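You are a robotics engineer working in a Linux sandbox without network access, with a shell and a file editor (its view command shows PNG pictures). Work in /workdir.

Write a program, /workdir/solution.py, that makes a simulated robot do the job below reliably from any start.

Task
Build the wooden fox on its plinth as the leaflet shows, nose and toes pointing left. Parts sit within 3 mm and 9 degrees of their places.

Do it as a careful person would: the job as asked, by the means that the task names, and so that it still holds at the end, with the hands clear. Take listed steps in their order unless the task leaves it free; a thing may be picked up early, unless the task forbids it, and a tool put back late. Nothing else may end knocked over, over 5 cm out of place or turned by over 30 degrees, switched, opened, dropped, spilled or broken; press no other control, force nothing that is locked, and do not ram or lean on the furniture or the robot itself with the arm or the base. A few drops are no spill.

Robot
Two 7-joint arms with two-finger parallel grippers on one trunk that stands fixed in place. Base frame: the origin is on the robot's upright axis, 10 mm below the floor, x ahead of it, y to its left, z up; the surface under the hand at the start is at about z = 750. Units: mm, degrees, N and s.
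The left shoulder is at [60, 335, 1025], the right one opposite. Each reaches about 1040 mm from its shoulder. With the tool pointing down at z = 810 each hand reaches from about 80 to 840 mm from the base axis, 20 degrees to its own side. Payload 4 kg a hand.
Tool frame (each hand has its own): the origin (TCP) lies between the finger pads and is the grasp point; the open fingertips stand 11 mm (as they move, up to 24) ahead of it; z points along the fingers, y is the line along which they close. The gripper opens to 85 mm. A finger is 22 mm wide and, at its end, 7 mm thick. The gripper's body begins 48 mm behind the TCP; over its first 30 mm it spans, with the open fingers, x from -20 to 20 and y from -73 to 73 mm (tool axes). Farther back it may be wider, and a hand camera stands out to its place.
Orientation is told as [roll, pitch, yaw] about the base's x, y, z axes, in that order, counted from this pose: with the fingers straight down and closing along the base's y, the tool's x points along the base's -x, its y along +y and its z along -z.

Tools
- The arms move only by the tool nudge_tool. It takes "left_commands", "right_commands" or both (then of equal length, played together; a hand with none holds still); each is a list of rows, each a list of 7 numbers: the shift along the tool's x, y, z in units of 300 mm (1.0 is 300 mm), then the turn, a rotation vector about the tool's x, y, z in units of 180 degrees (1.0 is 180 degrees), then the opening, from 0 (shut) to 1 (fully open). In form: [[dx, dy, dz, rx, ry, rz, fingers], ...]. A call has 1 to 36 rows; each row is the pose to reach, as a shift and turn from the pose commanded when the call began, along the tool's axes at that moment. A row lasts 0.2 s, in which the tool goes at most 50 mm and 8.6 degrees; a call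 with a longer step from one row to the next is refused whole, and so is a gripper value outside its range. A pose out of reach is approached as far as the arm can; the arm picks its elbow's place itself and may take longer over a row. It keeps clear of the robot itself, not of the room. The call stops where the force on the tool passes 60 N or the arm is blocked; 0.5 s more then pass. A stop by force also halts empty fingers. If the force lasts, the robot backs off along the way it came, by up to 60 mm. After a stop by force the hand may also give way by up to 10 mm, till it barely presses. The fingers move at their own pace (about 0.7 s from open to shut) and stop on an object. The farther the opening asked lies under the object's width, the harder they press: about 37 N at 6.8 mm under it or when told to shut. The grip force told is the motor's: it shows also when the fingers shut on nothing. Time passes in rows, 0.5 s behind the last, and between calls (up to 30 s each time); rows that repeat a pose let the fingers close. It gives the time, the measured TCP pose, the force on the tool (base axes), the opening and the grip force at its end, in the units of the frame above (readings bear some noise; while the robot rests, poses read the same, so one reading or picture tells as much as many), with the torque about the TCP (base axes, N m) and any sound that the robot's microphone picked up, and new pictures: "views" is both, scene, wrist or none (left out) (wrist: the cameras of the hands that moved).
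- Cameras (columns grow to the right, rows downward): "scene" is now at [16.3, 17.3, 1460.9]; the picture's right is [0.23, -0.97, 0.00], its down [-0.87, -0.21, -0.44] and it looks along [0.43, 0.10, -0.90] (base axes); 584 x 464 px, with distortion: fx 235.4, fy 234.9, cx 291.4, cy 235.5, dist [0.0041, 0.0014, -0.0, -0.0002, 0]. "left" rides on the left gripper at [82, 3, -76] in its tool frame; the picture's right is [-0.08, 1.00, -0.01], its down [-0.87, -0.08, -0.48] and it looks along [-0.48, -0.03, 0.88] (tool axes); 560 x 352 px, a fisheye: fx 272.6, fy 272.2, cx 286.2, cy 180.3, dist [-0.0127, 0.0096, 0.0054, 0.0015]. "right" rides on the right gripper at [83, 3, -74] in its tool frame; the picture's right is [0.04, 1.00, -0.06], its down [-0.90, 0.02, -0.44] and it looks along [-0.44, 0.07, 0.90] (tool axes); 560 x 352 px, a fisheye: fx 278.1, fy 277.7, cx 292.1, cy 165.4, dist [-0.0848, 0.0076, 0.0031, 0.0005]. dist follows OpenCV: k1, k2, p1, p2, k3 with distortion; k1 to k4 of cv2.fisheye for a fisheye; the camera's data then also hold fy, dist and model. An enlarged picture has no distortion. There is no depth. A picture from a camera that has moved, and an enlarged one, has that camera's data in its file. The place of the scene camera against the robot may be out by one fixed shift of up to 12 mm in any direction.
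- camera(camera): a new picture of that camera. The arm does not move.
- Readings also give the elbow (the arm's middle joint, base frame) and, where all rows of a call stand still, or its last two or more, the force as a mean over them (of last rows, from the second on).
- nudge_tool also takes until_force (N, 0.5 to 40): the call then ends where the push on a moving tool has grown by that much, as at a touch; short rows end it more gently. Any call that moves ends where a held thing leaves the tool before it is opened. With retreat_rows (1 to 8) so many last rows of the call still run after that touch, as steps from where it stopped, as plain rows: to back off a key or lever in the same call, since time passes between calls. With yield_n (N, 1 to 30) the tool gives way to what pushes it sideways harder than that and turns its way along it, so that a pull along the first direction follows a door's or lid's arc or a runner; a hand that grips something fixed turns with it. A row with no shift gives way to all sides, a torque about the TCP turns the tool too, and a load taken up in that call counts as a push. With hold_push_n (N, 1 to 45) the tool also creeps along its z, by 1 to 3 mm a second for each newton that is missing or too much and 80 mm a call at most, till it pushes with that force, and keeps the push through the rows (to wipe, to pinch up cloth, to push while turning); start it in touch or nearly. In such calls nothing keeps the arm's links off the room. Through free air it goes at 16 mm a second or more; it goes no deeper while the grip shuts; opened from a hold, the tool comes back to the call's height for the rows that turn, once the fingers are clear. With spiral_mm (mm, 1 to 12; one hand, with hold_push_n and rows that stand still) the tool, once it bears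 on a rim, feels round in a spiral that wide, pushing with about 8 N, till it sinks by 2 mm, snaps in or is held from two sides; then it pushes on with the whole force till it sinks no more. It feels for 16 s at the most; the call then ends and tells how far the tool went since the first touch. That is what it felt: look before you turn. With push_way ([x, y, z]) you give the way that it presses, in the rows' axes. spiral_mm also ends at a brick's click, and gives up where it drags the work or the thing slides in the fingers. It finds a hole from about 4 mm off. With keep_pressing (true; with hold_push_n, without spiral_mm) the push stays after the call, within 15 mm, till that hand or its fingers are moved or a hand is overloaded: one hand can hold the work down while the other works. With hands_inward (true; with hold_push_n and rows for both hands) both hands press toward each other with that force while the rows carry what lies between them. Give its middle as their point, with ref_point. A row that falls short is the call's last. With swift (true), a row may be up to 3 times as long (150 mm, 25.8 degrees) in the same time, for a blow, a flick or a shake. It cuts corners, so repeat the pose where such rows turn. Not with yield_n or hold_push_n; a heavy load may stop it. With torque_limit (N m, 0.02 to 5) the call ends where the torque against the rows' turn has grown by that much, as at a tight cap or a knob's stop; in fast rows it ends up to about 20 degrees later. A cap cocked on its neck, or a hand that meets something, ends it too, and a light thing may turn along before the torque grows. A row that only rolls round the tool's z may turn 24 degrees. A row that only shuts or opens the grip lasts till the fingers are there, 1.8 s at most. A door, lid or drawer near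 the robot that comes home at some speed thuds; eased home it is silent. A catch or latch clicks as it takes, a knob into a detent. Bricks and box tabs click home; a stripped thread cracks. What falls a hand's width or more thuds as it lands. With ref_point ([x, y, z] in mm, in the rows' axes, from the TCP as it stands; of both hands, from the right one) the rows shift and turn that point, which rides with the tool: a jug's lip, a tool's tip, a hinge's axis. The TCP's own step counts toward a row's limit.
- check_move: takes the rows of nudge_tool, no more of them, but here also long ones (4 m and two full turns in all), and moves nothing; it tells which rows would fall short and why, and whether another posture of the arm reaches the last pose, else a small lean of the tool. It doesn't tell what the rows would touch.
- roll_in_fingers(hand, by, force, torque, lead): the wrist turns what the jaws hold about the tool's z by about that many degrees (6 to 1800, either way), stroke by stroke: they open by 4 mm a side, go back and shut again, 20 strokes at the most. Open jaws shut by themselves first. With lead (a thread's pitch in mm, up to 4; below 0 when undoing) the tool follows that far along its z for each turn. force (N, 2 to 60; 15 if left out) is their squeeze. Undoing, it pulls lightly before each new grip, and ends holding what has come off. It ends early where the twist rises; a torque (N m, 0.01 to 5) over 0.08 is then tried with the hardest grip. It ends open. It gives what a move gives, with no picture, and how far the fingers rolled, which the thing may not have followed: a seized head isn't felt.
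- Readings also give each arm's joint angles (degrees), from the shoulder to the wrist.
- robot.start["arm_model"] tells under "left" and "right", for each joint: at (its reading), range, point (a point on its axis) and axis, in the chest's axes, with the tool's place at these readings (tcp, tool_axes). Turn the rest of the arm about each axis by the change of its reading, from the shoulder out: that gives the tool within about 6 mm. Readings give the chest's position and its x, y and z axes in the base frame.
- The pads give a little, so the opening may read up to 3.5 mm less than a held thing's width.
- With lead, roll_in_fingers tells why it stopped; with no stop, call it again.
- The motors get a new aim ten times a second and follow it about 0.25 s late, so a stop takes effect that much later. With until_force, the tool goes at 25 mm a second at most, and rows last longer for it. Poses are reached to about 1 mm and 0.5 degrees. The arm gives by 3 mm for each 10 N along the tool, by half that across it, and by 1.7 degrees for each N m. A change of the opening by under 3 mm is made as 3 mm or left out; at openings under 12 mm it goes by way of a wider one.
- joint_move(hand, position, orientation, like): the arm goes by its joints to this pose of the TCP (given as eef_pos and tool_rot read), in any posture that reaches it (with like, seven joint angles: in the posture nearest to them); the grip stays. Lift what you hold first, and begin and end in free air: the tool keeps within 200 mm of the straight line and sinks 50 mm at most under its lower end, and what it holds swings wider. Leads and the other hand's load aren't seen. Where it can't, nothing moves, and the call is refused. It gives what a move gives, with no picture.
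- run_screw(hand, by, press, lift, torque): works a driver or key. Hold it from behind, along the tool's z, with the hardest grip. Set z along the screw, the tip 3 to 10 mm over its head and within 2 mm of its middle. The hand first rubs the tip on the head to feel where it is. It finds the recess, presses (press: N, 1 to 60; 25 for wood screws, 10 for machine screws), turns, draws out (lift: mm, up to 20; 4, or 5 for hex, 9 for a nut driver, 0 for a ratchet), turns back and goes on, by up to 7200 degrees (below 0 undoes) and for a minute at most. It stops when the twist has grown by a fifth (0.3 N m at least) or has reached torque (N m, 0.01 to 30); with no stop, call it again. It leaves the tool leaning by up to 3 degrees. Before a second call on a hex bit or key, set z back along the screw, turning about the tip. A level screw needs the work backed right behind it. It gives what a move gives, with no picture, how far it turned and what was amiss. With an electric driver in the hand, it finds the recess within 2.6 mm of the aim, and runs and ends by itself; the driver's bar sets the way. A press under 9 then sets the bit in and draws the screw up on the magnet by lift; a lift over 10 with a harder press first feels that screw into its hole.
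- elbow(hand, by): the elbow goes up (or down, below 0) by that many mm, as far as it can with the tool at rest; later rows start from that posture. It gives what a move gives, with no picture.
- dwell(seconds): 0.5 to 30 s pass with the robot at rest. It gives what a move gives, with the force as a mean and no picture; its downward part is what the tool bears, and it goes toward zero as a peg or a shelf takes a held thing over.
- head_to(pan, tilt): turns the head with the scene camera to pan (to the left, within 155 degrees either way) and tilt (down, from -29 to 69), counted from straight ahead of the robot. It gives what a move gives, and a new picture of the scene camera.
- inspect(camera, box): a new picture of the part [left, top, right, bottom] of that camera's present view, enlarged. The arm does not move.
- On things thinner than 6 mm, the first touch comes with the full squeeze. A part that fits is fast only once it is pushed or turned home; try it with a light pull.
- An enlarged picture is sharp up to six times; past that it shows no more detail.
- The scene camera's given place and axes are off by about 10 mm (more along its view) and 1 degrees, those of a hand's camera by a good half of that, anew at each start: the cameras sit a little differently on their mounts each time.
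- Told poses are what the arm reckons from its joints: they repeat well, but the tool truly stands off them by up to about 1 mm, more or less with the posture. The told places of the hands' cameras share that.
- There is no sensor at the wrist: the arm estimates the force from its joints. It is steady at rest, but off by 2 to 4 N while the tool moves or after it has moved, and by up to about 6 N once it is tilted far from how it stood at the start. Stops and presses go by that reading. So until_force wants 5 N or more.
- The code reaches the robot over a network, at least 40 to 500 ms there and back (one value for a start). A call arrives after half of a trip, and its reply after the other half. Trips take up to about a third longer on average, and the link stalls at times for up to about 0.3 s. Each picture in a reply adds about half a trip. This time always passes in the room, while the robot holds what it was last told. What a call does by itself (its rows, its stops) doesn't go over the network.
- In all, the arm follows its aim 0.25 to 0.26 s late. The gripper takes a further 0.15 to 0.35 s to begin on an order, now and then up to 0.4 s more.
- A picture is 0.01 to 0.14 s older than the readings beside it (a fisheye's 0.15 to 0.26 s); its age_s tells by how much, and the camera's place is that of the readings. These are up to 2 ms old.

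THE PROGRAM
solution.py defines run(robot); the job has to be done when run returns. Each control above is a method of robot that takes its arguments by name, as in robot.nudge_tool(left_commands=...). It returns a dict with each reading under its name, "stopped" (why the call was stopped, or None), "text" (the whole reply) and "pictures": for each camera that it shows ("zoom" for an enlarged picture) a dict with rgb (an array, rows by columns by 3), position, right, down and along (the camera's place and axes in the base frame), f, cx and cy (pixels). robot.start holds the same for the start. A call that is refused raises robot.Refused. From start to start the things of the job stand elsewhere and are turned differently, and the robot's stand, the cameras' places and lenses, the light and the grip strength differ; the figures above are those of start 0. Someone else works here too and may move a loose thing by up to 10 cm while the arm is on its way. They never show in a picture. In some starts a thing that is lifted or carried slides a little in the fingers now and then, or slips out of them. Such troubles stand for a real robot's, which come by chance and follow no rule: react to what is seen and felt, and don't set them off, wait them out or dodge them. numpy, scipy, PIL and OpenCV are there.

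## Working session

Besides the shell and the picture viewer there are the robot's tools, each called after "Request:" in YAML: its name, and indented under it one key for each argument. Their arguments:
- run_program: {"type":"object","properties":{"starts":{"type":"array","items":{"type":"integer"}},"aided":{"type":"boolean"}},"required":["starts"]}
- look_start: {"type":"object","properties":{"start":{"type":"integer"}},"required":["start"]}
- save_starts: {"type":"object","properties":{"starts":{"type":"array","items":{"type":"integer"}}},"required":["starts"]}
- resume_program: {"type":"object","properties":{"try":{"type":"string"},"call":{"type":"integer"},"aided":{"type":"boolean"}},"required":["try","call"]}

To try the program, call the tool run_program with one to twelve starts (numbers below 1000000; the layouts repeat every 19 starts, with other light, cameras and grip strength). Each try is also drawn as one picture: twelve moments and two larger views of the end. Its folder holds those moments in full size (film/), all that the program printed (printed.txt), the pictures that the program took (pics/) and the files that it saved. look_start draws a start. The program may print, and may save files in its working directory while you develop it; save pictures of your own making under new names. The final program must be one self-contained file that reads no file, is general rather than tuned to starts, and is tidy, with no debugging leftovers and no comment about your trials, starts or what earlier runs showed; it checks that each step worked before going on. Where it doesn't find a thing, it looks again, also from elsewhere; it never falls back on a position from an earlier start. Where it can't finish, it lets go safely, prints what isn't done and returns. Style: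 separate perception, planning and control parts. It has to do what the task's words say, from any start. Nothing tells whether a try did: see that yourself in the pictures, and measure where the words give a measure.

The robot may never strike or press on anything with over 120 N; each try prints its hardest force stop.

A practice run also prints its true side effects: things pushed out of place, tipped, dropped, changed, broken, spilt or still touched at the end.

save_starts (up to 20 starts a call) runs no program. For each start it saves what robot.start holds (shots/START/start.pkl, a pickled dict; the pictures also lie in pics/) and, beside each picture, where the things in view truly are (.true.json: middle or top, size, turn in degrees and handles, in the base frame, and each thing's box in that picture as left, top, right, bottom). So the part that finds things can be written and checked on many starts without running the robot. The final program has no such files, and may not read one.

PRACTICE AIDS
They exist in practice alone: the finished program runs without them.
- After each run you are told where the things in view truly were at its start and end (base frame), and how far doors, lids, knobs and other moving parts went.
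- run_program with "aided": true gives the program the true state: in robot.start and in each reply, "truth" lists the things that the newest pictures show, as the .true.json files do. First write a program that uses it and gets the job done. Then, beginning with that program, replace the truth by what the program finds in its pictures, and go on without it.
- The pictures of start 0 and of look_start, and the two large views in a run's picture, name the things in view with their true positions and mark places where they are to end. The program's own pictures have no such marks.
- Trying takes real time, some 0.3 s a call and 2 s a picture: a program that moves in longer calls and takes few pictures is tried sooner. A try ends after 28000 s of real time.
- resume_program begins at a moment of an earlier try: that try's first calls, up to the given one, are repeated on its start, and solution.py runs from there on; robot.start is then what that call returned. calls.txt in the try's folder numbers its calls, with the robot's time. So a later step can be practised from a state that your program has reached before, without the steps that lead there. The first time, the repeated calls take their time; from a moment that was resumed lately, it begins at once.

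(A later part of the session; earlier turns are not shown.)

```bash
cd /workdir && wc -l src/*.py && cat src/00_head.py src/10_poses.py src/11_solids.py
```

```text
   24 src/00_head.py
   64 src/10_poses.py
  184 src/11_solids.py
  101 src/20_views.py
  194 src/21_fitting.py
  121 src/22_bench.py
  133 src/23_detect.py
   73 src/30_kinematics.py
  320 src/31_planner.py
  126 src/40_control.py
 1340 total
"""Builds the wooden fox on its plinth.

The file has five parts: geometry (the kit and the hand as solids), perception (pictures
to poses), planning (grasps, free places and paths), control (calls to the robot) and the
job, which takes the leaflet's steps in order and checks each one.

Lengths are in mm, angles in degrees and poses are 4 x 4 matrices in the base frame.
"""
from dataclasses import dataclass
from functools import cached_property, lru_cache
from itertools import product

import cv2
import numpy as np
from numpy.linalg import inv, norm
from scipy.optimize import least_squares
from scipy.spatial import ConvexHull
from scipy.spatial.distance import cdist
from scipy.spatial.transform import Rotation


class Trouble(Exception):
    """Something did not go as planned."""


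# ======================================================================================
# Geometry
# ======================================================================================

X, Y, Z = np.eye(3)
FINGERS_DOWN = np.diag([-1.0, 1.0, -1.0])


def pose(rotation=np.eye(3), position=(0, 0, 0)):
    matrix = np.eye(4)
    matrix[:3, :3] = rotation
    matrix[:3, 3] = position
    return matrix


def shift(offset):
    return pose(position=offset)


def unit(vectors):
    return vectors / np.maximum(norm(vectors, axis=-1, keepdims=True), 1e-12)


def turn(axis, degrees):
    return Rotation.from_rotvec(unit(axis) * degrees, degrees=True).as_matrix()


def angle_between(a, b):
    return np.degrees(np.arctan2(norm(np.cross(a, b)), a @ b))


def turn_between(a, b):
    """The smallest rotation that takes direction a to direction b."""
    axis = np.cross(a, b)
    return turn(axis if norm(axis) > 1e-9 else Y, angle_between(a, b))


def apply(matrix, points):
    return np.asarray(points) @ matrix[:3, :3].T + matrix[:3, 3]


def twist(six):
    """The pose given by a shift and a rotation vector."""
    return pose(Rotation.from_rotvec(six[3:], degrees=True).as_matrix(), six[:3])


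def untwist(matrix):
    return np.r_[matrix[:3, 3], Rotation.from_matrix(matrix[:3, :3]).as_rotvec(degrees=True)]


def gap(a, b):
    """Distance and angle between two poses."""
    six = untwist(inv(a) @ b)
    return norm(six[:3]), norm(six[3:])


def blend(a, b, share):
    return a @ twist(untwist(inv(a) @ b) * share)


def levelled(matrix):
    return pose(turn_between(matrix[:3, 2], Z) @ matrix[:3, :3], matrix[:3, 3])


ORANGE, WHITE, BLACK, WOOD, GREY, BLUE = range(6)


@dataclass
class Solid:
    """A convex body: its corners and its faces' planes, whose normals point outward."""
    corners: np.ndarray
    planes: np.ndarray

    @classmethod
    def around(cls, corners):
        corners = np.array(corners, float)
        return cls(corners, np.unique(ConvexHull(corners).equations.round(5), axis=0))

    def at(self, place):
        return Solid(apply(place, self.corners), self.planes @ inv(place))

    def grown(self, margin):
        return Solid(self.corners, self.planes - [0, 0, 0, margin])

    def distance(self, points):
        """How far the points lie outside at least; below 0 inside."""
        return (points @ self.planes[:, :3].T + self.planes[:, 3]).max(axis=-1)

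    def hides(self, points, eye):
        near = points @ self.planes[:, :3].T + self.planes[:, 3] + 0.1
        change = self.planes[:, :3] @ eye + self.planes[:, 3] + 0.1 - near
        crossing = -near / np.where(change == 0, 1e-12, change)
        enters = np.where(change < 0, crossing, 0).max(axis=1, initial=0)
        return enters < np.where(change >= 0, crossing, 1).min(axis=1, initial=1)


def block(xs, ys, zs):
    return [(x, y, z) for x in xs for y in ys for z in zs]


def ring(z, front, rear, half_width, cut, side_cut=None):
    """One side of a rectangular cross-section with cut corners."""
    narrow = half_width - (side_cut or cut)
    return [(front, narrow, z), (front + cut, half_width, z), (rear - cut, half_width, z), (rear, narrow, z)]


@dataclass
class Design:
    """A piece of the kit at its nominal size. The origin lies in the bottom face, amid the
    sockets; x points to the fox's tail and z up. Corners and tenons are mirrored in y."""
    corners: list
    tenons: tuple = ()
    paint: object = lambda normal: ORANGE
    reversible: bool = False


TENON = block((-5.04, 5.04), (-3.54, 3.54), (0, 6.2)) + block((-3.62, 3.62), (-2.12, 2.12), (8.2,))

KIT = {
    "paw": Design(
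        ring(0, -18, 7.9, 8, 3.1) + ring(23.8, -7.9, 7.9, 8, 2.1) + [(-18, 4.2, 7), (-14.9, 8, 6.7)],
        [(0, 0)], lambda normal: BLACK),
    "foreleg": Design(
        ring(0, -8.4, 8.4, 8, 2.2) + ring(27.8, -11, 11, 8.5, 2) + block((-11, 11), (4.5,), (16.5,)),
        [(0, 0)], reversible=True),
    "thigh": Design(
        ring(0, -9, 9, 8, 2.1) + ring(27.8, -17, 12.9, 8.5, 3) + [(-17.9, 4.5, 15.9)], [(0, 0)]),
    "chest": Design(
        ring(0, -17, 40.4, 26, 3) + ring(23.8, -24.9, 41.4, 24, 8.1) + block((-15, 27), (27,), (13,))
        + [(-29, 8, 13)], [(-10, 0), (24, 0)],
        lambda normal: WHITE if normal[0] < -0.5 or (normal[2] < 0 and normal[0] < 0.1) else ORANGE),
    "haunch": Design(
        ring(0, -36, 15, 26, 3.2) + ring(23.8, -37.5, 24, 24, 8) + block((-27.5, 16), (27,), (12.9,))
        + [(25.9, 10, 12.8)], [(-20, 0), (10, 0)]),
    "back": Design(
        ring(0, -33.9, 33.9, 22.9, 4) + ring(9.9, -33.9, 33.9, 21.9, 11.9, 8)
        + [(0, 9, 18), (-24, 0, 19), (24, 0, 19)], reversible=True),
    "neck": Design(
        ring(0, -15, 16, 17, 5) + ring(23.8, -20, 12, 16, 5) + block((-9, 3), (18,), (12,))
        + [(-21, 4, 12)], [(-4, 0)], lambda normal: ORANGE if normal[0] > 0.2 else WHITE),
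    "head": Design(
        ring(0, -17, 14, 16, 6) + ring(27.8, -13, 11.1, 22, 3) + block((-8, 9), (26,), (9, 18.9))
        + [(18, 0, 14.8), (-46.3, 1, 6.1), (-46.3, 1, 10.5), (-43.4, 3.2, 4.7), (-43.4, 3.2, 10.5)],
        [(-1, 13)],
        lambda normal: WHITE if normal[2] < (-0.03 if normal[0] > 0 else -0.3) else ORANGE),
    "ear": Design(
        ring(0, -8, 8, 8.5, 1.7) + ring(10.9, -8, 8, 8.5, 1.7, 4) + [(0, 0, 31.8)],
        paint=lambda normal: BLACK if normal[2] > 0.25 else ORANGE, reversible=True),
    "tail": Design(
        ring(0, -12.9, 14.1, 12, 4) + ring(39.8, -5, 25, 16, 6) + block((1, 12), (17,), (21.8,))
        + [(23, 5, 21.8)], [(10, 0)]),
    "tip": Design(
        ring(0, -14.9, 14.9, 15.9, 6) + [(-11, 5.2, 11.7), (-1.8, 15, 11.7), (7, 15, 11.7),
                                         (16, 5.2, 11.7), (12.1, 0, 39.3)], paint=lambda normal: WHITE),
}

PLINTH = Design(block((-47.9, 131.8), (39.9,), (0, 17)), [(0, 18), (80, 18)], lambda normal: GREY)


class Shape:
    """A design at the size of this kit, with points along its edges and over its faces."""

    def __init__(self, name, design, scale=1.0):
        self.name, self.scale, self.reversible = name, scale, design.reversible
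        side = np.array(design.corners, float)
        body = np.unique(np.vstack([side, side * [1, -1, 1]]), axis=0) * scale
        self.height = body[:, 2].max()
        feet = sorted({(x * scale, s * y * scale, self.height) for x, y in design.tenons for s in (1, -1)})
        self.solids = [Solid.around(body)] + [Solid.around(np.array(TENON) * scale + f) for f in feet]
        self.corners = np.vstack([solid.corners for solid in self.solids])
        paints = [design.paint] + [lambda normal: WOOD] * len(feet)
        hulls = [ConvexHull(solid.corners) for solid in self.solids]
        self.centre = self._centre_of_mass(hulls[0])
        self.radius = norm(self.corners - self.centre, axis=1).max()
        self._sample_edges(hulls, paints)
        self._sample_faces(hulls, paints)
        self.skin = np.vstack([self.corners, self.edge_points, self.face_points])
        self.rests = self._resting_turns()

    @staticmethod
    def _centre_of_mass(hull):
        inside = hull.points.mean(axis=0)
        triangles = hull.points[hull.simplices] - inside
        return inside + np.average(triangles.sum(axis=1) / 4, axis=0, weights=abs(np.linalg.det(triangles)))

    def _sample_edges(self, hulls, paints):
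        self.spacing = np.clip(self.radius / 20, 1.0, 2.5)
        points, normals, colours = [], [], []
        for hull, paint in zip(hulls, paints):
            for face, corner in np.argwhere(hull.neighbors > np.arange(len(hull.neighbors))[:, None]):
                pair = hull.equations[[face, hull.neighbors[face, corner]], :3]
                a, b = hull.points[np.delete(hull.simplices[face], corner)]
                count = int(norm(b - a) / self.spacing) if angle_between(*pair) > 2 else 0
                points += [a + (b - a) * (k + 0.5) / count for k in range(count)]
                normals += [pair] * count
                colours += [[paint(pair[0]), paint(pair[1])]] * count
        self.edge_points, self.edge_normals, self.edge_paints = map(np.array, (points, normals, colours))

    def _sample_faces(self, hulls, paints, count=720):
        triangles = np.vstack([hull.points[hull.simplices] for hull in hulls])
        normals = np.vstack([hull.equations[:, :3] for hull in hulls])
        colours = np.array([paint(n) for hull, paint in zip(hulls, paints) for n in hull.equations[:, :3]])
        areas = norm(np.cross(triangles[:, 1] - triangles[:, 0], triangles[:, 2] - triangles[:, 0]), axis=1) / 2
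        chance = np.random.default_rng(0)
        faces = chance.choice(len(areas), 8 * count, p=areas / areas.sum())
        points = np.einsum("ij,ijk->ik", chance.dirichlet((1, 1, 1), len(faces)), triangles[faces])
        # Farthest-point order: every leading part of the list covers the surface evenly.
        chosen, nearest = [], np.full(len(points), np.inf)
        for _ in range(count):
            chosen.append(nearest.argmax())
            nearest = np.minimum(nearest, ((points - points[chosen[-1]]) ** 2).sum(axis=1))
        self.face_points = points[chosen]
        self.face_normals, self.face_paints = normals[faces[chosen]], colours[faces[chosen]]
        self.area = areas.sum()

    def _resting_turns(self):
        """One rotation for each face on which the piece can rest, the upright one first."""
        hull = Solid.around(self.corners)
        downs = [-Z]
        for normal, depth in zip(hull.planes[:, :3], hull.planes @ np.r_[self.centre, 1]):
            stable = hull.distance(self.centre - depth * normal) < 1e-3
            if stable and min(angle_between(normal, down) for down in downs) > 8:
                downs.append(normal)
        return [turn_between(down, -Z) for down in downs]


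def fingertip(width):
    """How far the fingertips stand ahead of the TCP at this opening."""
    return np.interp(width, (0, 15, 25, 40, 55, 70, 85), (23.5, 23.8, 23.6, 22, 19.4, 15.7, 10.4))


@lru_cache(maxsize=None)
def hand_solids(width):
    """The hand in the tool frame: pads, finger backs, links, palm, camera and wrist."""
    tip, half = fingertip(width), width / 2
    pad = (block((-11, 11), (half, half + 7), (tip - 40, tip - 4))
           + block((-9.7, 9.7), (half, half + 7), (tip - 1.3,)) + block((-7, 7), (half, half + 7), (tip,)))
    back = (block((-8, 8), (half + 5, half + 13), (tip - 40, tip - 10))
            + block((-8, 8), (half + 5, half + 11), (tip - 5,)))
    link = (block((-13, 13), (half, half + 15), (tip - 38,))
            + block((-20, 20), (half / 2, half + 32), (tip - 54,)) + block((-20, 20), (0, 73), (-50, -80)))
    fingers = [np.array(piece) * [1, side, 1] for piece in (pad, back, link) for side in (1, -1)]
    palm = block((-40, 40), (-60, 60), (-150, -78))
    camera = block((40, 108), (-25, 25), (-115, -58))
    wrist = block((-50, 50), (-50, 50), (-360, -140)) + block((80,), (-48, 48), (-190, -135))
    return [Solid.around(corners) for corners in fingers + [palm, camera, wrist]]
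```

```bash
cd /workdir && cat src/20_views.py src/21_fitting.py
```

```text
# ======================================================================================
# Perception
# ======================================================================================

def ramp(values, low, high):
    return np.clip((values - low) / (high - low), 0, 1)


def warmth(rgb):
    return np.log((rgb[..., 0] + 6.0) / (rgb[..., 2] + 6.0))


def told_frame(picture):
    axes = np.array([picture["right"], picture["down"], picture["along"]]).T
    return pose(Rotation.from_matrix(axes).as_matrix(), picture["position"])


class Camera:
    """What is known of one camera: its lens, the error of its told pose and its colour cast."""

    def __init__(self, name, picture):
        self.name, self.lens = name, picture
        self.correction = np.eye(4)
        self.board_warmth, self.table_warmth = -0.3, 0.3

    def box_around(self, points):
        """The box of the whole picture that holds these points of the camera's frame, or None."""
        lens = self.lens
        matrix = np.array([[lens["f"], 0, lens["cx"]], [0, lens.get("fy", lens["f"]), lens["cy"]], [0, 0, 1]])
        model = cv2.fisheye if lens.get("model") == "fisheye" else cv2
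        points = np.maximum(points, [-np.inf, -np.inf, 1])[:, None]
        distortion = np.array(lens.get("dist", np.zeros(4)), float)
        pixels = model.projectPoints(points, np.zeros(3), np.zeros(3), matrix, distortion)[0][:, 0]
        low = np.maximum(pixels.min(axis=0), 0).astype(int)
        high = np.minimum(pixels.max(axis=0), lens["rgb"].shape[1::-1]).astype(int)
        return low.tolist() + high.tolist() if (high - low).min() > 24 else None


class View:
    """A picture without distortion, and the solids of the robot that may stand in it."""

    def __init__(self, picture, camera, covers=()):
        self.camera, self.covers = camera, list(covers)
        self.told = told_frame(picture)
        self.focal = picture["f"]
        self.middle = np.array([picture["cx"], picture["cy"]]) - 0.5
        self.rgb = cv2.GaussianBlur(picture["rgb"].astype(np.float32), (0, 0), 0.6)
        self.size = np.array(self.rgb.shape[1::-1])

    @property
    def frame(self):
        return self.told @ self.camera.correction

    @property
    def eye(self):
        return self.frame[:3, 3]

    def project(self, points):
        local = apply(inv(self.frame), points)
        return local[..., :2] / np.maximum(local[..., 2:], 1) * self.focal + self.middle

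    def on_plane(self, pixels, height):
        """Where the lines of sight through these pixels meet a level plane."""
        rays = (np.asarray(pixels) - self.middle) / self.focal @ self.frame[:3, :2].T + self.frame[:3, 2]
        return self.eye + rays * (height - self.eye[2]) / np.minimum(rays[..., 2:], -1e-3)

    def pixel_size(self, point):
        return max(apply(inv(self.frame), point)[2], 1) / self.focal

    def inside(self, pixels, border=2):
        return ((pixels > border) & (pixels < self.size - 1 - border)).all(axis=-1)

    def silhouette(self, solids):
        mask = np.zeros(self.rgb.shape[:2], np.uint8)
        for solid in solids:
            pixels = self.project(solid.corners).clip(-2e4, 2e4).round().astype(np.int32)
            cv2.fillConvexPoly(mask, cv2.convexHull(pixels), 1)
        return mask

    @cached_property
    def paints(self):
        """For each pixel, how well it agrees with each paint, from 0 to 1."""
        smooth = cv2.GaussianBlur(self.rgb, (0, 0), 0.8)
        board, table = self.camera.board_warmth, self.camera.table_warmth
        tone = (warmth(smooth) - board) / (table - board)
        heat = warmth(smooth) - table
        value = smooth.max(axis=2)
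        light = np.log((value + 6) / (np.percentile(value[::4, ::4], 75) + 6))
        black = ramp(light, -0.6, -1.0) * ramp(heat, 0.55, 0.2)
        orange = ramp(heat, 0.35, 0.65) * ramp(light, -2.3, -1.8)
        white = ramp(tone, 0.2, 0.35) * ramp(tone, 0.85, 0.7) * ramp(light, -0.9, -0.55)
        white = np.maximum(white, ramp(smooth.min(axis=2), 225, 245))
        wood = ramp(tone, 0.75, 1.0) * ramp(heat, 1.0, 0.6) * (1 - black)
        grey = ramp(tone, 0.9, 0.7) * np.maximum(ramp(tone, 0.1, 0.25), ramp(light, -0.3, -0.6))
        return np.dstack([orange, white, black, wood, grey, ramp(tone, 0.5, 0.2)]).astype(np.float32)


def sample(image, pixels):
    return cv2.remap(image, pixels.astype(np.float32), None, cv2.INTER_LINEAR, borderMode=cv2.BORDER_REPLICATE)


@dataclass(eq=False)
class Thing:
    """A shape at a pose. The covariance is that of a twist in its own frame; the match tells
    from 0 to 1 how well the last picture bore it out, and seen how much of it that showed."""
    shape: Shape
    pose: np.ndarray
    covariance: np.ndarray = None
    match: float = 0.0
    seen: float = 0.0

    @property
    def centre(self):
        return apply(self.pose, self.shape.centre)

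    @property
    def corners(self):
        return apply(self.pose, self.shape.corners)

    @property
    def solids(self):
        return [solid.at(self.pose) for solid in self.shape.solids]

    @property
    def tilt(self):
        return angle_between(self.pose[:3, 2], Z)

    def spread(self, shifts, turns, axes=np.eye(3)):
        """The covariance for errors along and about the given axes, through the centre."""
        local = self.pose[:3, :3].T @ axes
        lever = np.radians(np.cross(self.shape.centre, local.T).T)
        change = np.block([[local, lever], [np.zeros((3, 3)), local]])
        change = change * np.r_[np.broadcast_to(shifts, 3), np.broadcast_to(turns, 3)]
        return change @ change.T

    def unsure(self, shifts, turns, axes=np.eye(3)):
        return Thing(self.shape, self.pose, self.spread(shifts, turns, axes))


def solids_of(things):
    return [solid for thing in things for solid in thing.solids]


def in_the_way(solids, thing, eye):
    """Those solids that may stand between the eye and the thing."""
    line, found = thing.centre - eye, []
    for solid in solids:
        middle = solid.corners.mean(axis=0)
        share = np.clip((middle - eye) @ line / (line @ line), 0, 1)
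        if norm(middle - eye - share * line) < norm(solid.corners - middle, axis=1).max() + thing.shape.radius:
            found.append(solid)
    return found


def unhidden(points, solids, eye):
    clear = np.ones(len(points), bool)
    for solid in solids:
        clear &= ~solid.hides(points, eye)
    return clear


class Outline:
    """The points of a thing's edges that a view shows, with the paints on their two sides."""

    def __init__(self, view, thing, covers):
        shape, eye = thing.shape, view.eye
        sight = unit(apply(inv(thing.pose), eye) - shape.edge_points)
        facing = np.einsum("ijk,ik->ij", shape.edge_normals, sight)
        rim = (facing.min(axis=1) <= 0) & (facing.max(axis=1) > 0)
        strong = rim | (shape.edge_paints[:, 0] != shape.edge_paints[:, 1])
        along = np.cross(shape.edge_normals[:, 0], shape.edge_normals[:, 1])
        shading = np.where(shape.edge_paints[:, 0] == BLACK, 0.3, 0.7) * ramp(norm(along, axis=1), 0.25, 0.8)
        weight = np.where(strong, 1, shading)
        points = apply(thing.pose, shape.edge_points)
        kept = np.flatnonzero((rim | (facing.min(axis=1) > 0.15)) & (weight > 0))
        kept = kept[unhidden(points[kept], thing.solids, eye)]
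        whole = weight[kept].sum()
        kept = kept[view.inside(view.project(points[kept]))]
        kept = kept[unhidden(points[kept], covers, eye)]

        front = facing[kept].argmax(axis=1)
        self.weight, self.rim, self.strong = weight[kept], rim[kept], strong[kept]
        self.seen = self.weight.sum() / max(whole, 1)
        self.inner, self.outer = shape.edge_paints[kept, front], shape.edge_paints[kept, 1 - front]
        self.pixels = view.project(points[kept])
        to_camera = inv(view.frame) @ thing.pose
        local = apply(to_camera, shape.edge_points[kept])
        across = np.cross(local, along[kept] @ to_camera[:3, :3].T) * (1 - 2 * front)[:, None]
        across /= norm(across[:, :2], axis=1, keepdims=True)
        self.normals = across[:, :2]
        gain = across @ to_camera[:3, :3] * view.focal / local[:, 2:]
        self.jacobian = np.hstack([gain, np.radians(np.cross(shape.edge_points[kept], gain))])

    def candidates(self, view, reach, most=5):
        """The likeliest colour steps across each edge point: offsets in pixels, contrasts, scores."""
        steps = np.arange(-reach - 2, reach + 3, dtype=np.float32)
        normals = self.normals.astype(np.float32)[:, None]
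        grid = self.pixels.astype(np.float32)[:, None] + normals * steps[:, None]
        aside = normals[..., ::-1] * np.float32([1.5, -1.5])
        profile = sum(sample(view.rgb, grid + side * aside) for side in (-1, 0, 1)) / 3
        difference = profile[:, 2:] - profile[:, :-2]
        change = np.sqrt(np.einsum("ijk,ijk->ij", difference, difference))
        before, peak, after = change[:, :-2], change[:, 1:-1], change[:, 2:]
        offsets = steps[2:-2] + (0.5 * (before - after) / np.minimum(before - 2 * peak + after, -1e-6)).clip(-1, 1)
        is_peak = (peak >= before) & (peak > after) & (peak > 0.3 * cv2.dilate(peak, np.ones((1, 7))))
        brightness = np.maximum(profile[:, 2:-2, 0], profile[:, 2:-2, 2]) + 30
        contrast = is_peak * np.maximum(peak - 3 * np.percentile(change[::4], 25), 0) / brightness
        tints, rows = sample(view.paints, grid), np.arange(len(grid))
        inner = tints[rows, :-4, self.inner]
        outer = np.where(self.rim[:, None], 1 - tints[rows, 4:, self.inner], tints[rows, 4:, self.outer])
        scores = (contrast / (contrast + 0.08) * (0.1 + 0.9 * inner) * (0.35 + 0.65 * outer)) ** 2
        best = np.argpartition(-scores, most, axis=1)[:, :most]
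        return [table[rows[:, None], best] for table in (offsets, contrast, scores)]


def paint_agreement(view, thing, covers):
    """The share of the thing's visible surface that shows the paint that it should have."""
    shape = thing.shape
    points = apply(thing.pose, shape.face_points)
    facing = np.einsum("ij,ij->i", shape.face_normals @ thing.pose[:3, :3].T, unit(view.eye - points))
    pixels = view.project(points)
    kept = np.flatnonzero((facing > 0) & view.inside(pixels))
    kept = kept[unhidden(points[kept], thing.solids + covers, view.eye)]
    columns, rows = pixels[kept].round().astype(int).T
    return view.paints[rows, columns, shape.face_paints[kept]] @ facing[kept] / max(facing[kept].sum(), 1)


GOOD_MATCH, LEAST_MATCH = 0.72, 0.55
TRIAL_STEPS = 1.2 * np.random.default_rng(0).standard_normal((400, 6))


def fit(view, guess, others=()):
    """Moves the guess, within its covariance, till its edges lie on those of the picture."""
    covers = in_the_way(view.covers + solids_of(others), guess, view.eye)
    thing, outline = Thing(guess.shape, guess.pose), Outline(view, guess, covers)
    unseen = Thing(guess.shape, guess.pose, guess.covariance)
    if len(outline.weight) < 12:
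        return unseen
    noise = np.hypot(0.1 / view.pixel_size(guess.centre), 0.3)
    doubt = np.sqrt(np.einsum("ij,jk,ik->i", outline.jacobian, guess.covariance, outline.jacobian).mean())
    prior, widest = inv(guess.covariance), np.clip(0.5 * doubt, 3 * noise, 25)
    for width in np.geomspace(widest, 2.5 * noise, 4):
        offsets, contrast, scores = outline.candidates(view, int(max(6, 5 * width)))
        weight = outline.weight * np.where(outline.strong, 1, 2.5 * noise / width) * guess.shape.spacing / 5
        moved, step = untwist(inv(guess.pose) @ thing.pose), np.zeros(6)
        if width == widest:
            trials = TRIAL_STEPS @ np.linalg.cholesky(guess.covariance).T
            misses = (offsets[::3] - (trials @ outline.jacobian[::3].T)[..., None].astype(np.float32)) / width
            step = trials[((np.sqrt(scores[::3]) / (1 + 2 * misses ** 2)).max(axis=2) @ weight[::3]).argmax()]
        for narrowed in width * np.array([1, 0.9, 0.8, 0.7]):
            nearness = np.exp(-((offsets - (outline.jacobian @ step)[:, None]) / narrowed) ** 2 / 2)
            total = (scores * nearness).sum(axis=1) + 1e-12
            trust = weight * total / (total + 0.04) / max(noise, 0.3 * narrowed) ** 2
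            information = prior + outline.jacobian.T @ (outline.jacobian * trust[:, None])
            pull = outline.jacobian.T @ (trust * (scores * nearness * offsets).sum(axis=1) / total)
            step = np.linalg.solve(information, pull - prior @ moved)
        thing.match = np.average((ramp(contrast, 0, 0.04) * nearness).max(axis=1), weights=outline.weight)
        thing.pose = thing.pose @ twist(step)
        outline = Outline(view, thing, covers)
        if len(outline.weight) < 12:
            return unseen
    thing.covariance, thing.seen = inv(information), outline.seen
    thing.match *= ramp(paint_agreement(view, thing, covers), 0.1, 0.75)
    return thing


def search(view, guess, others=(), tries=8):
    """The best of several fits, begun at the guess and then at poses scattered round it."""
    best = fit(view, guess, others)
    for step in 0.7 * TRIAL_STEPS[:tries] @ np.linalg.cholesky(guess.covariance).T:
        if best.match > GOOD_MATCH:
            break
        trial = fit(view, Thing(guess.shape, guess.pose @ twist(step), guess.covariance / 2), others)
        best = max(best, trial, key=lambda thing: thing.match)
    return max(best, fit(view, best.unsure(1.5, 2), others), key=lambda thing: thing.match)


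def locate(view, expected, others=(), shifts=2.5, turns=5):
    """Finds a thing near its expected pose and weighs the two; None if it is not there.

    A sighting that the expected pose cannot account for stands alone: the thing has moved.
    """
    thing = search(view, expected.unsure(shifts, turns), others)
    if thing.match < LEAST_MATCH or thing.seen < 0.25:
        return None
    sight = turn_between(Z, thing.centre - view.eye)
    thing.covariance = thing.covariance + thing.spread((0.15, 0.15, 0.7), 0.4, sight)
    miss = untwist(inv(expected.pose) @ thing.pose)
    sureness = inv(expected.covariance + thing.covariance)
    if miss @ sureness @ miss < 25:
        gain = expected.covariance @ sureness
        thing.pose, thing.covariance = expected.pose @ twist(gain @ miss), gain @ thing.covariance
    return thing
```

```bash
cd /workdir && cat src/22_bench.py src/23_detect.py
```

```text
class Bench:
    """The blue board, the plinth on it and the free table round it. Its frame lies in the
    middle of the board's top, with x pointing away from the robot."""

    ROUGH_HEIGHT = 750
    THICKNESS = 9
    CELL = 3

    def __init__(self, view, plinth=None):
        self.height = plinth.pose[2, 3] if plinth else self.ROUGH_HEIGHT
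        self.frame = shift([550, 0, self.height])
        cells, rgb = self._from_above(view)
        tone, value = warmth(rgb), rgb.max(axis=2)
        central = (abs(cells[..., :2]) < (170, 300)).all(axis=2)
        lit = value > 0.4 * np.median(value[central])
        board = np.percentile(tone[central & lit], 25)
        blue = ((tone < board + 0.17) & lit).astype(np.uint8)
        _, labels = cv2.connectedComponents(cv2.morphologyEx(blue, cv2.MORPH_OPEN, np.ones((5, 5))))
        largest = np.bincount(labels[central], minlength=2)[1:].argmax() + 1
        if (labels == largest).sum() * self.CELL ** 2 < 1e5:
            raise Trouble("the board is not in view")
        middle, size, angle = cv2.minAreaRect(cells[labels == largest][:, :2].astype(np.float32))
        self.frame = self.frame @ pose(turn(Z, (angle + 45) % 90 - 45), [*middle, 0])
        self.half = np.sort(size) / 2

        cells, rgb = self._from_above(view)
        tone = warmth(rgb)
        beyond = (abs(cells[..., :2]) - self.half).max(axis=2)
        border = (beyond > 8) & (beyond < 35)
        board, table = np.median(tone[beyond < 0]), np.median(tone[border])
        view.camera.board_warmth, view.camera.table_warmth = board, table
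        self.low = -self.half - (self._table_beyond(view, -X, 25), self._table_beyond(view, -Y, 170))
        self.high = self.half + (self._table_beyond(view, X, 60), self._table_beyond(view, Y, 170))
        self.plinth = plinth or self.find_plinth(view)

    def _from_above(self, view):
        xs, ys = np.mgrid[-450:451:self.CELL, -750:751:self.CELL]
        cells = np.dstack([xs, ys, np.zeros(xs.shape)])
        return cells, sample(view.rgb, view.project(apply(self.frame, cells)))

    def _table_beyond(self, view, outward, least):
        """How far the bare table runs on from one side of the board, up to its edge or the leaflet."""
        half, along = np.r_[self.half, 0], np.cross(Z, outward)
        distances = np.arange(least - 14, 280, self.CELL)
        cells = (outward * (half + distances[:, None, None]) + along * half * np.linspace(-1, 1, 100)[:, None]
                 - self.THICKNESS * Z)
        colours = np.log(sample(view.rgb, view.project(apply(self.frame, cells))) + 6)
        ended = np.maximum.accumulate(abs(colours[3:] - colours[:-3]).max(axis=2) > 0.16).mean(axis=1) > 0.3
        return max(least, distances[2:][np.r_[ended, True].argmax()])

    def beyond_board(self, points):
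        """How far the points lie beyond the board's edge, seen from above; below 0 on it."""
        return (abs(apply(inv(self.frame), points)[..., :2]) - self.half).max(axis=-1)

    def beyond_table(self, points):
        local = apply(inv(self.frame), points)[..., :2]
        return np.maximum(local - self.high, self.low - local).max(axis=-1)

    def ground(self, points, margin=0):
        """The height of the table, board or plinth under the points, the last two wider by the margin."""
        slab = self.plinth.shape
        local = apply(inv(self.plinth.pose), points) * [1, 1, 0] + Z
        return (self.height - self.THICKNESS * (self.beyond_board(points) > margin)
                + slab.height * (slab.solids[0].distance(local) < margin))

    def find_plinth(self, view):
        """A rough pose of the plinth: the plinth-sized patch of the board that is darkest."""
        cells, rgb = self._from_above(view)
        value = rgb.max(axis=2)
        on_board = (abs(cells[..., :2]) < self.half).all(axis=2) & view.inside(view.project(apply(self.frame, cells)))
        light = value / np.percentile(value[on_board], 60)
        dark = ramp(light, 0.9, 0.7) * ramp(light, 0.25, 0.35) * on_board * (warmth(rgb) < view.camera.table_warmth)
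        share = cv2.blur(dark, (200 // self.CELL, 100 // self.CELL))
        middle = apply(self.frame, cells[share > 0.95 * share.max()].mean(axis=0))
        middle = view.on_plane(view.project(middle), self.height + 8)
        shape = Shape("plinth", PLINTH)
        return Thing(shape, pose(self.frame[:3, :3] @ turn(Z, -90), middle) @ shift(-shape.centre))

    def adopt_colours(self, view, scene):
        """Sets the colour cast of the view's camera by the board in it."""
        pixels = np.mgrid[4:view.size[0]:8, 4:view.size[1]:8].reshape(2, -1).T
        pixels = pixels[self.beyond_board(view.on_plane(pixels, self.height)) < -20]
        view.camera.board_warmth = np.percentile(warmth(view.rgb[pixels[:, 1], pixels[:, 0]]), 30)
        view.camera.table_warmth = view.camera.board_warmth + scene.table_warmth - scene.board_warmth


def calibrate(sightings, touches):
    """Returns the plinth at its true pose and size, and sets the cameras' corrections.

    A sighting is a view and the pose, in its camera's frame, of a plinth of nominal size.
    The touches tell, by camera, at what height that camera's hand felt the plinth's top.
    """
    cameras = list({view.camera: None for view, _ in sightings})
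    rough = levelled(sightings[-1][0].told @ sightings[-1][1])
    top = np.array([np.mean(PLINTH.corners, axis=0)[0], 0, np.max(PLINTH.corners, axis=0)[2]])

    def unpack(values):
        errors = dict(zip(cameras, values[5:].reshape(-1, 9)))
        return rough @ twist(np.r_[values[:3], 0, 0, values[3]]), 1 + values[4] / 100, errors

    def residuals(values):
        place, scale, errors = unpack(values)
        terms = [[(place[2, 3] - Bench.ROUGH_HEIGHT) / 10, values[4] / 8]]
        # Each camera sits askew on its mount (six values) and its carrier reckons a little off (three).
        terms += [error / [8, 8, 12, 1, 1, 1, 0.7, 0.7, 0.5] for error in errors.values()]
        for view, seen in sightings:
            error = errors[view.camera]
            found = shift(error[6:]) @ view.told @ twist(error[:6]) @ pose(seen[:3, :3], apply(seen, top) * scale)
            noise = (2, 0.4) if view.camera.name == "scene" else (0.3, 0.2)
            terms.append(untwist(inv(place @ shift(top * scale)) @ found) / np.repeat(noise, 3))
        terms += [[(height + errors[camera][8] - place[2, 3] - top[2] * scale) / 0.2]
                  for camera, height in touches.items()]
        return np.concatenate(terms)

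    values = least_squares(residuals, np.zeros(5 + 9 * len(cameras)), method="lm", ftol=1e-4).x
    place, scale, errors = unpack(least_squares(residuals, values, loss="soft_l1", f_scale=2, ftol=1e-4).x)
    for camera, error in errors.items():
        camera.correction = twist(error[:6])
    return Thing(Shape("plinth", PLINTH, scale), place)


class Finder:
    """Explains the painted patches of one view by loose parts."""

    def __init__(self, view, shapes, bench, known, hints=()):
        self.view, self.shapes, self.bench = view, shapes, bench
        self.known, self.hints = [bench.plinth, *known], hints
        self.pixel = view.pixel_size(view.on_plane(view.size / 2, bench.height))
        pixels = np.dstack(np.meshgrid(*map(np.arange, view.size)))
        off_table = bench.beyond_table(view.on_plane(pixels, bench.height - bench.THICKNESS)) > -3
        slab, *tenons = bench.plinth.solids
        top = Solid(slab.corners[slab.corners[:, 2] > bench.plinth.centre[2]], slab.planes)
        on_plinth = cv2.erode(view.silhouette([top]), self._disc(2)) > 0
        self.blind = (off_table | self._covered(view.covers, 5) | self._covered(solids_of(known) + tenons, 2.5)
                      | (self._covered([slab], 2.5) & ~on_plinth))
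        self.paints = view.paints[..., :WOOD].copy()
        if (on_plinth & ~self.blind).any():
            value = view.rgb.max(axis=2)
            light = value[on_plinth] / np.median(value[on_plinth & ~self.blind])
            self.paints[on_plinth, BLACK] *= ramp(light, 0.7, 0.5)
            self.paints[on_plinth, WHITE] *= ramp(light, 1.25, 1.45)

    def _disc(self, radius):
        return cv2.getStructuringElement(cv2.MORPH_ELLIPSE, (2 * int(round(radius / self.pixel)) + 1,) * 2)

    def _covered(self, solids, margin):
        return cv2.dilate(self.view.silhouette(solids), self._disc(margin)) > 0

    def parts(self):
        found = []
        open_pixels = self.paints.sum(axis=2) > 0.5
        for _ in range(30):
            patch = self._largest_patch(open_pixels & ~self.blind)
            if patch is None:
                break
            thing = self._explain(patch)
            explained = self._covered(thing.solids, 1.5) if thing else np.zeros_like(patch)
            if (explained & patch).sum() * self.pixel ** 2 < 60:
                open_pixels &= ~patch
                continue
            found.append(thing)
            self.known.append(thing)
            self.blind |= explained
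        return found

    def _largest_patch(self, mask):
        mask = cv2.morphologyEx(mask.astype(np.uint8), cv2.MORPH_OPEN, self._disc(1.2))
        _, labels, stats, _ = cv2.connectedComponentsWithStats(cv2.morphologyEx(mask, cv2.MORPH_CLOSE, self._disc(2)))
        areas = stats[1:, cv2.CC_STAT_AREA] * self.pixel ** 2
        return labels == areas.argmax() + 1 if areas.max(initial=0) > 100 else None

    def _explain(self, patch):
        """The part that best explains the patch, or one of the parts that make it up."""
        pixels = np.argwhere(patch)[:, ::-1]
        stride = max(int(5 / self.pixel), int(np.sqrt(len(pixels) / 120)))
        amounts = self.paints[patch].sum(axis=0)
        amounts += (cv2.dilate(patch.astype(np.uint8), np.ones((int(24 / self.pixel),) * 2)) & self.blind).sum()

        def merit(thing):
            share = (self._covered(thing.solids, 1) & patch).sum() / len(pixels)
            return thing.match + 0.3 * share + 0.04 * (thing.tilt < 25) - (share < 0.03)

        guesses = [Thing(hint.shape, hint.pose) for hint in self.hints if (self.view.silhouette(hint.solids) & patch).any()]
        fits = []
        for spots in (pixels.mean(axis=0)[None], pixels[(pixels % stride == 0).all(axis=1)]):
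            spots = spots[self.view.inside(spots, 14 / self.pixel)]
            if len(spots):
                guesses += self._proposals(spots, amounts)
            fits += [self._fit(guess) for guess in guesses]
            guesses = []
            if not fits:
                continue
            best = max(fits, key=merit)
            if best.match > 0.4:
                about = shift(best.shape.centre)
                turned = [best.pose @ about @ pose(turn(Z, angle)) @ inv(about) for angle in (0, 90, 180, 270)]
                best = max([best] + [self._fit(Thing(best.shape, place)) for place in turned], key=merit)
            fits = [best]
            if best.match > GOOD_MATCH:
                break
        return next((thing for thing in fits if thing.match > LEAST_MATCH and thing.seen > 0.5), None)

    def _fit(self, guess):
        at_edge = abs(self.bench.beyond_board(guess.centre)) < guess.shape.radius
        guess = guess.unsure(3, 8) if at_edge else guess.unsure((2.5, 2.5, 1.5), (4, 4, 8))
        return fit(self.view, guess, self.known)

    def _turns(self, shape, at_edge):
        """The ways in which the shape may lie; over the board's edge it may also lean."""
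        yaws = Rotation.from_rotvec(np.outer(np.arange(0, 360, 12), Z), degrees=True).as_matrix()
        turns = [yaws @ rest for rest in shape.rests]
        if at_edge:
            turns += [turn(axis, lean) @ yaws for axis in self.bench.frame[:3, :2].T for lean in (-14, 14)]
        return np.vstack(turns)

    def _proposals(self, spots, amounts, most=7):
        """Rough poses, centred on the spots, whose painted surface covers most of the like paint."""
        view, ranked = self.view, []
        evidence = np.where(self.blind[..., None], 0, 2 * self.paints - 1)
        evidence = cv2.GaussianBlur(evidence, (0, 0), 1.2 / self.pixel)
        places = view.on_plane(spots, self.bench.height + 12)
        place = places.mean(axis=0)
        to_pixels = view.project(place + np.eye(3)) - view.project(place)
        sight = unit(view.eye - place)
        magnification = norm(np.cross(*to_pixels.T))
        for shape in self.shapes:
            turns = self._turns(shape, abs(self.bench.beyond_board(places)).min() < shape.radius)
            painted = np.flatnonzero(shape.face_paints[:200] < WOOD)
            paints = shape.face_paints[painted]
            weights = np.maximum(sight @ turns @ shape.face_normals[painted].T, 0) * shape.area / 200 * magnification
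            likely = (weights @ np.eye(WOOD)[paints] < 1.5 * amounts + 250 * magnification).all(axis=1)
            turns, weights = turns[likely], weights[likely]
            offsets = (shape.face_points[painted] - shape.centre) @ (turns.transpose(0, 2, 1) @ to_pixels)
            middles = np.einsum("ijk,ij->ik", offsets, weights) / weights.sum(axis=1)[:, None]
            offsets = (offsets - middles[:, None]).round().astype(np.int32)
            scores = np.zeros((len(turns), len(spots)))
            for k, (column, row) in enumerate(spots.round().astype(np.int32)):
                rows = (offsets[..., 1] + row).clip(0, view.size[1] - 1)
                columns = (offsets[..., 0] + column).clip(0, view.size[0] - 1)
                scores[:, k] = (evidence[rows, columns, paints] * weights).sum(axis=1)
            best = scores.max(axis=1) * np.where(turns[:, 2, 2] > 0.9, 1.15, 1)
            ranked += [(best[k], shape, turns[k], spots[scores[k].argmax()] - middles[k]) for k in np.argsort(-best)[:30]]

        chosen = []
        for score, shape, rotation, pixel in sorted(ranked, key=lambda entry: -entry[0]):
            above_ground = -((shape.corners - shape.centre) @ rotation[2]).min()
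            ground = self.bench.ground(view.on_plane(pixel, self.bench.height + above_ground))
            thing = Thing(shape, pose(rotation, view.on_plane(pixel, ground + above_ground)) @ shift(-shape.centre))
            alike = [gap(other.pose, thing.pose)[1] for other in chosen if other.shape is shape]
            if score > 30 * magnification and len(chosen) < most and len(alike) < 4 and min(alike, default=180) > 25:
                chosen.append(thing)
        return chosen
```

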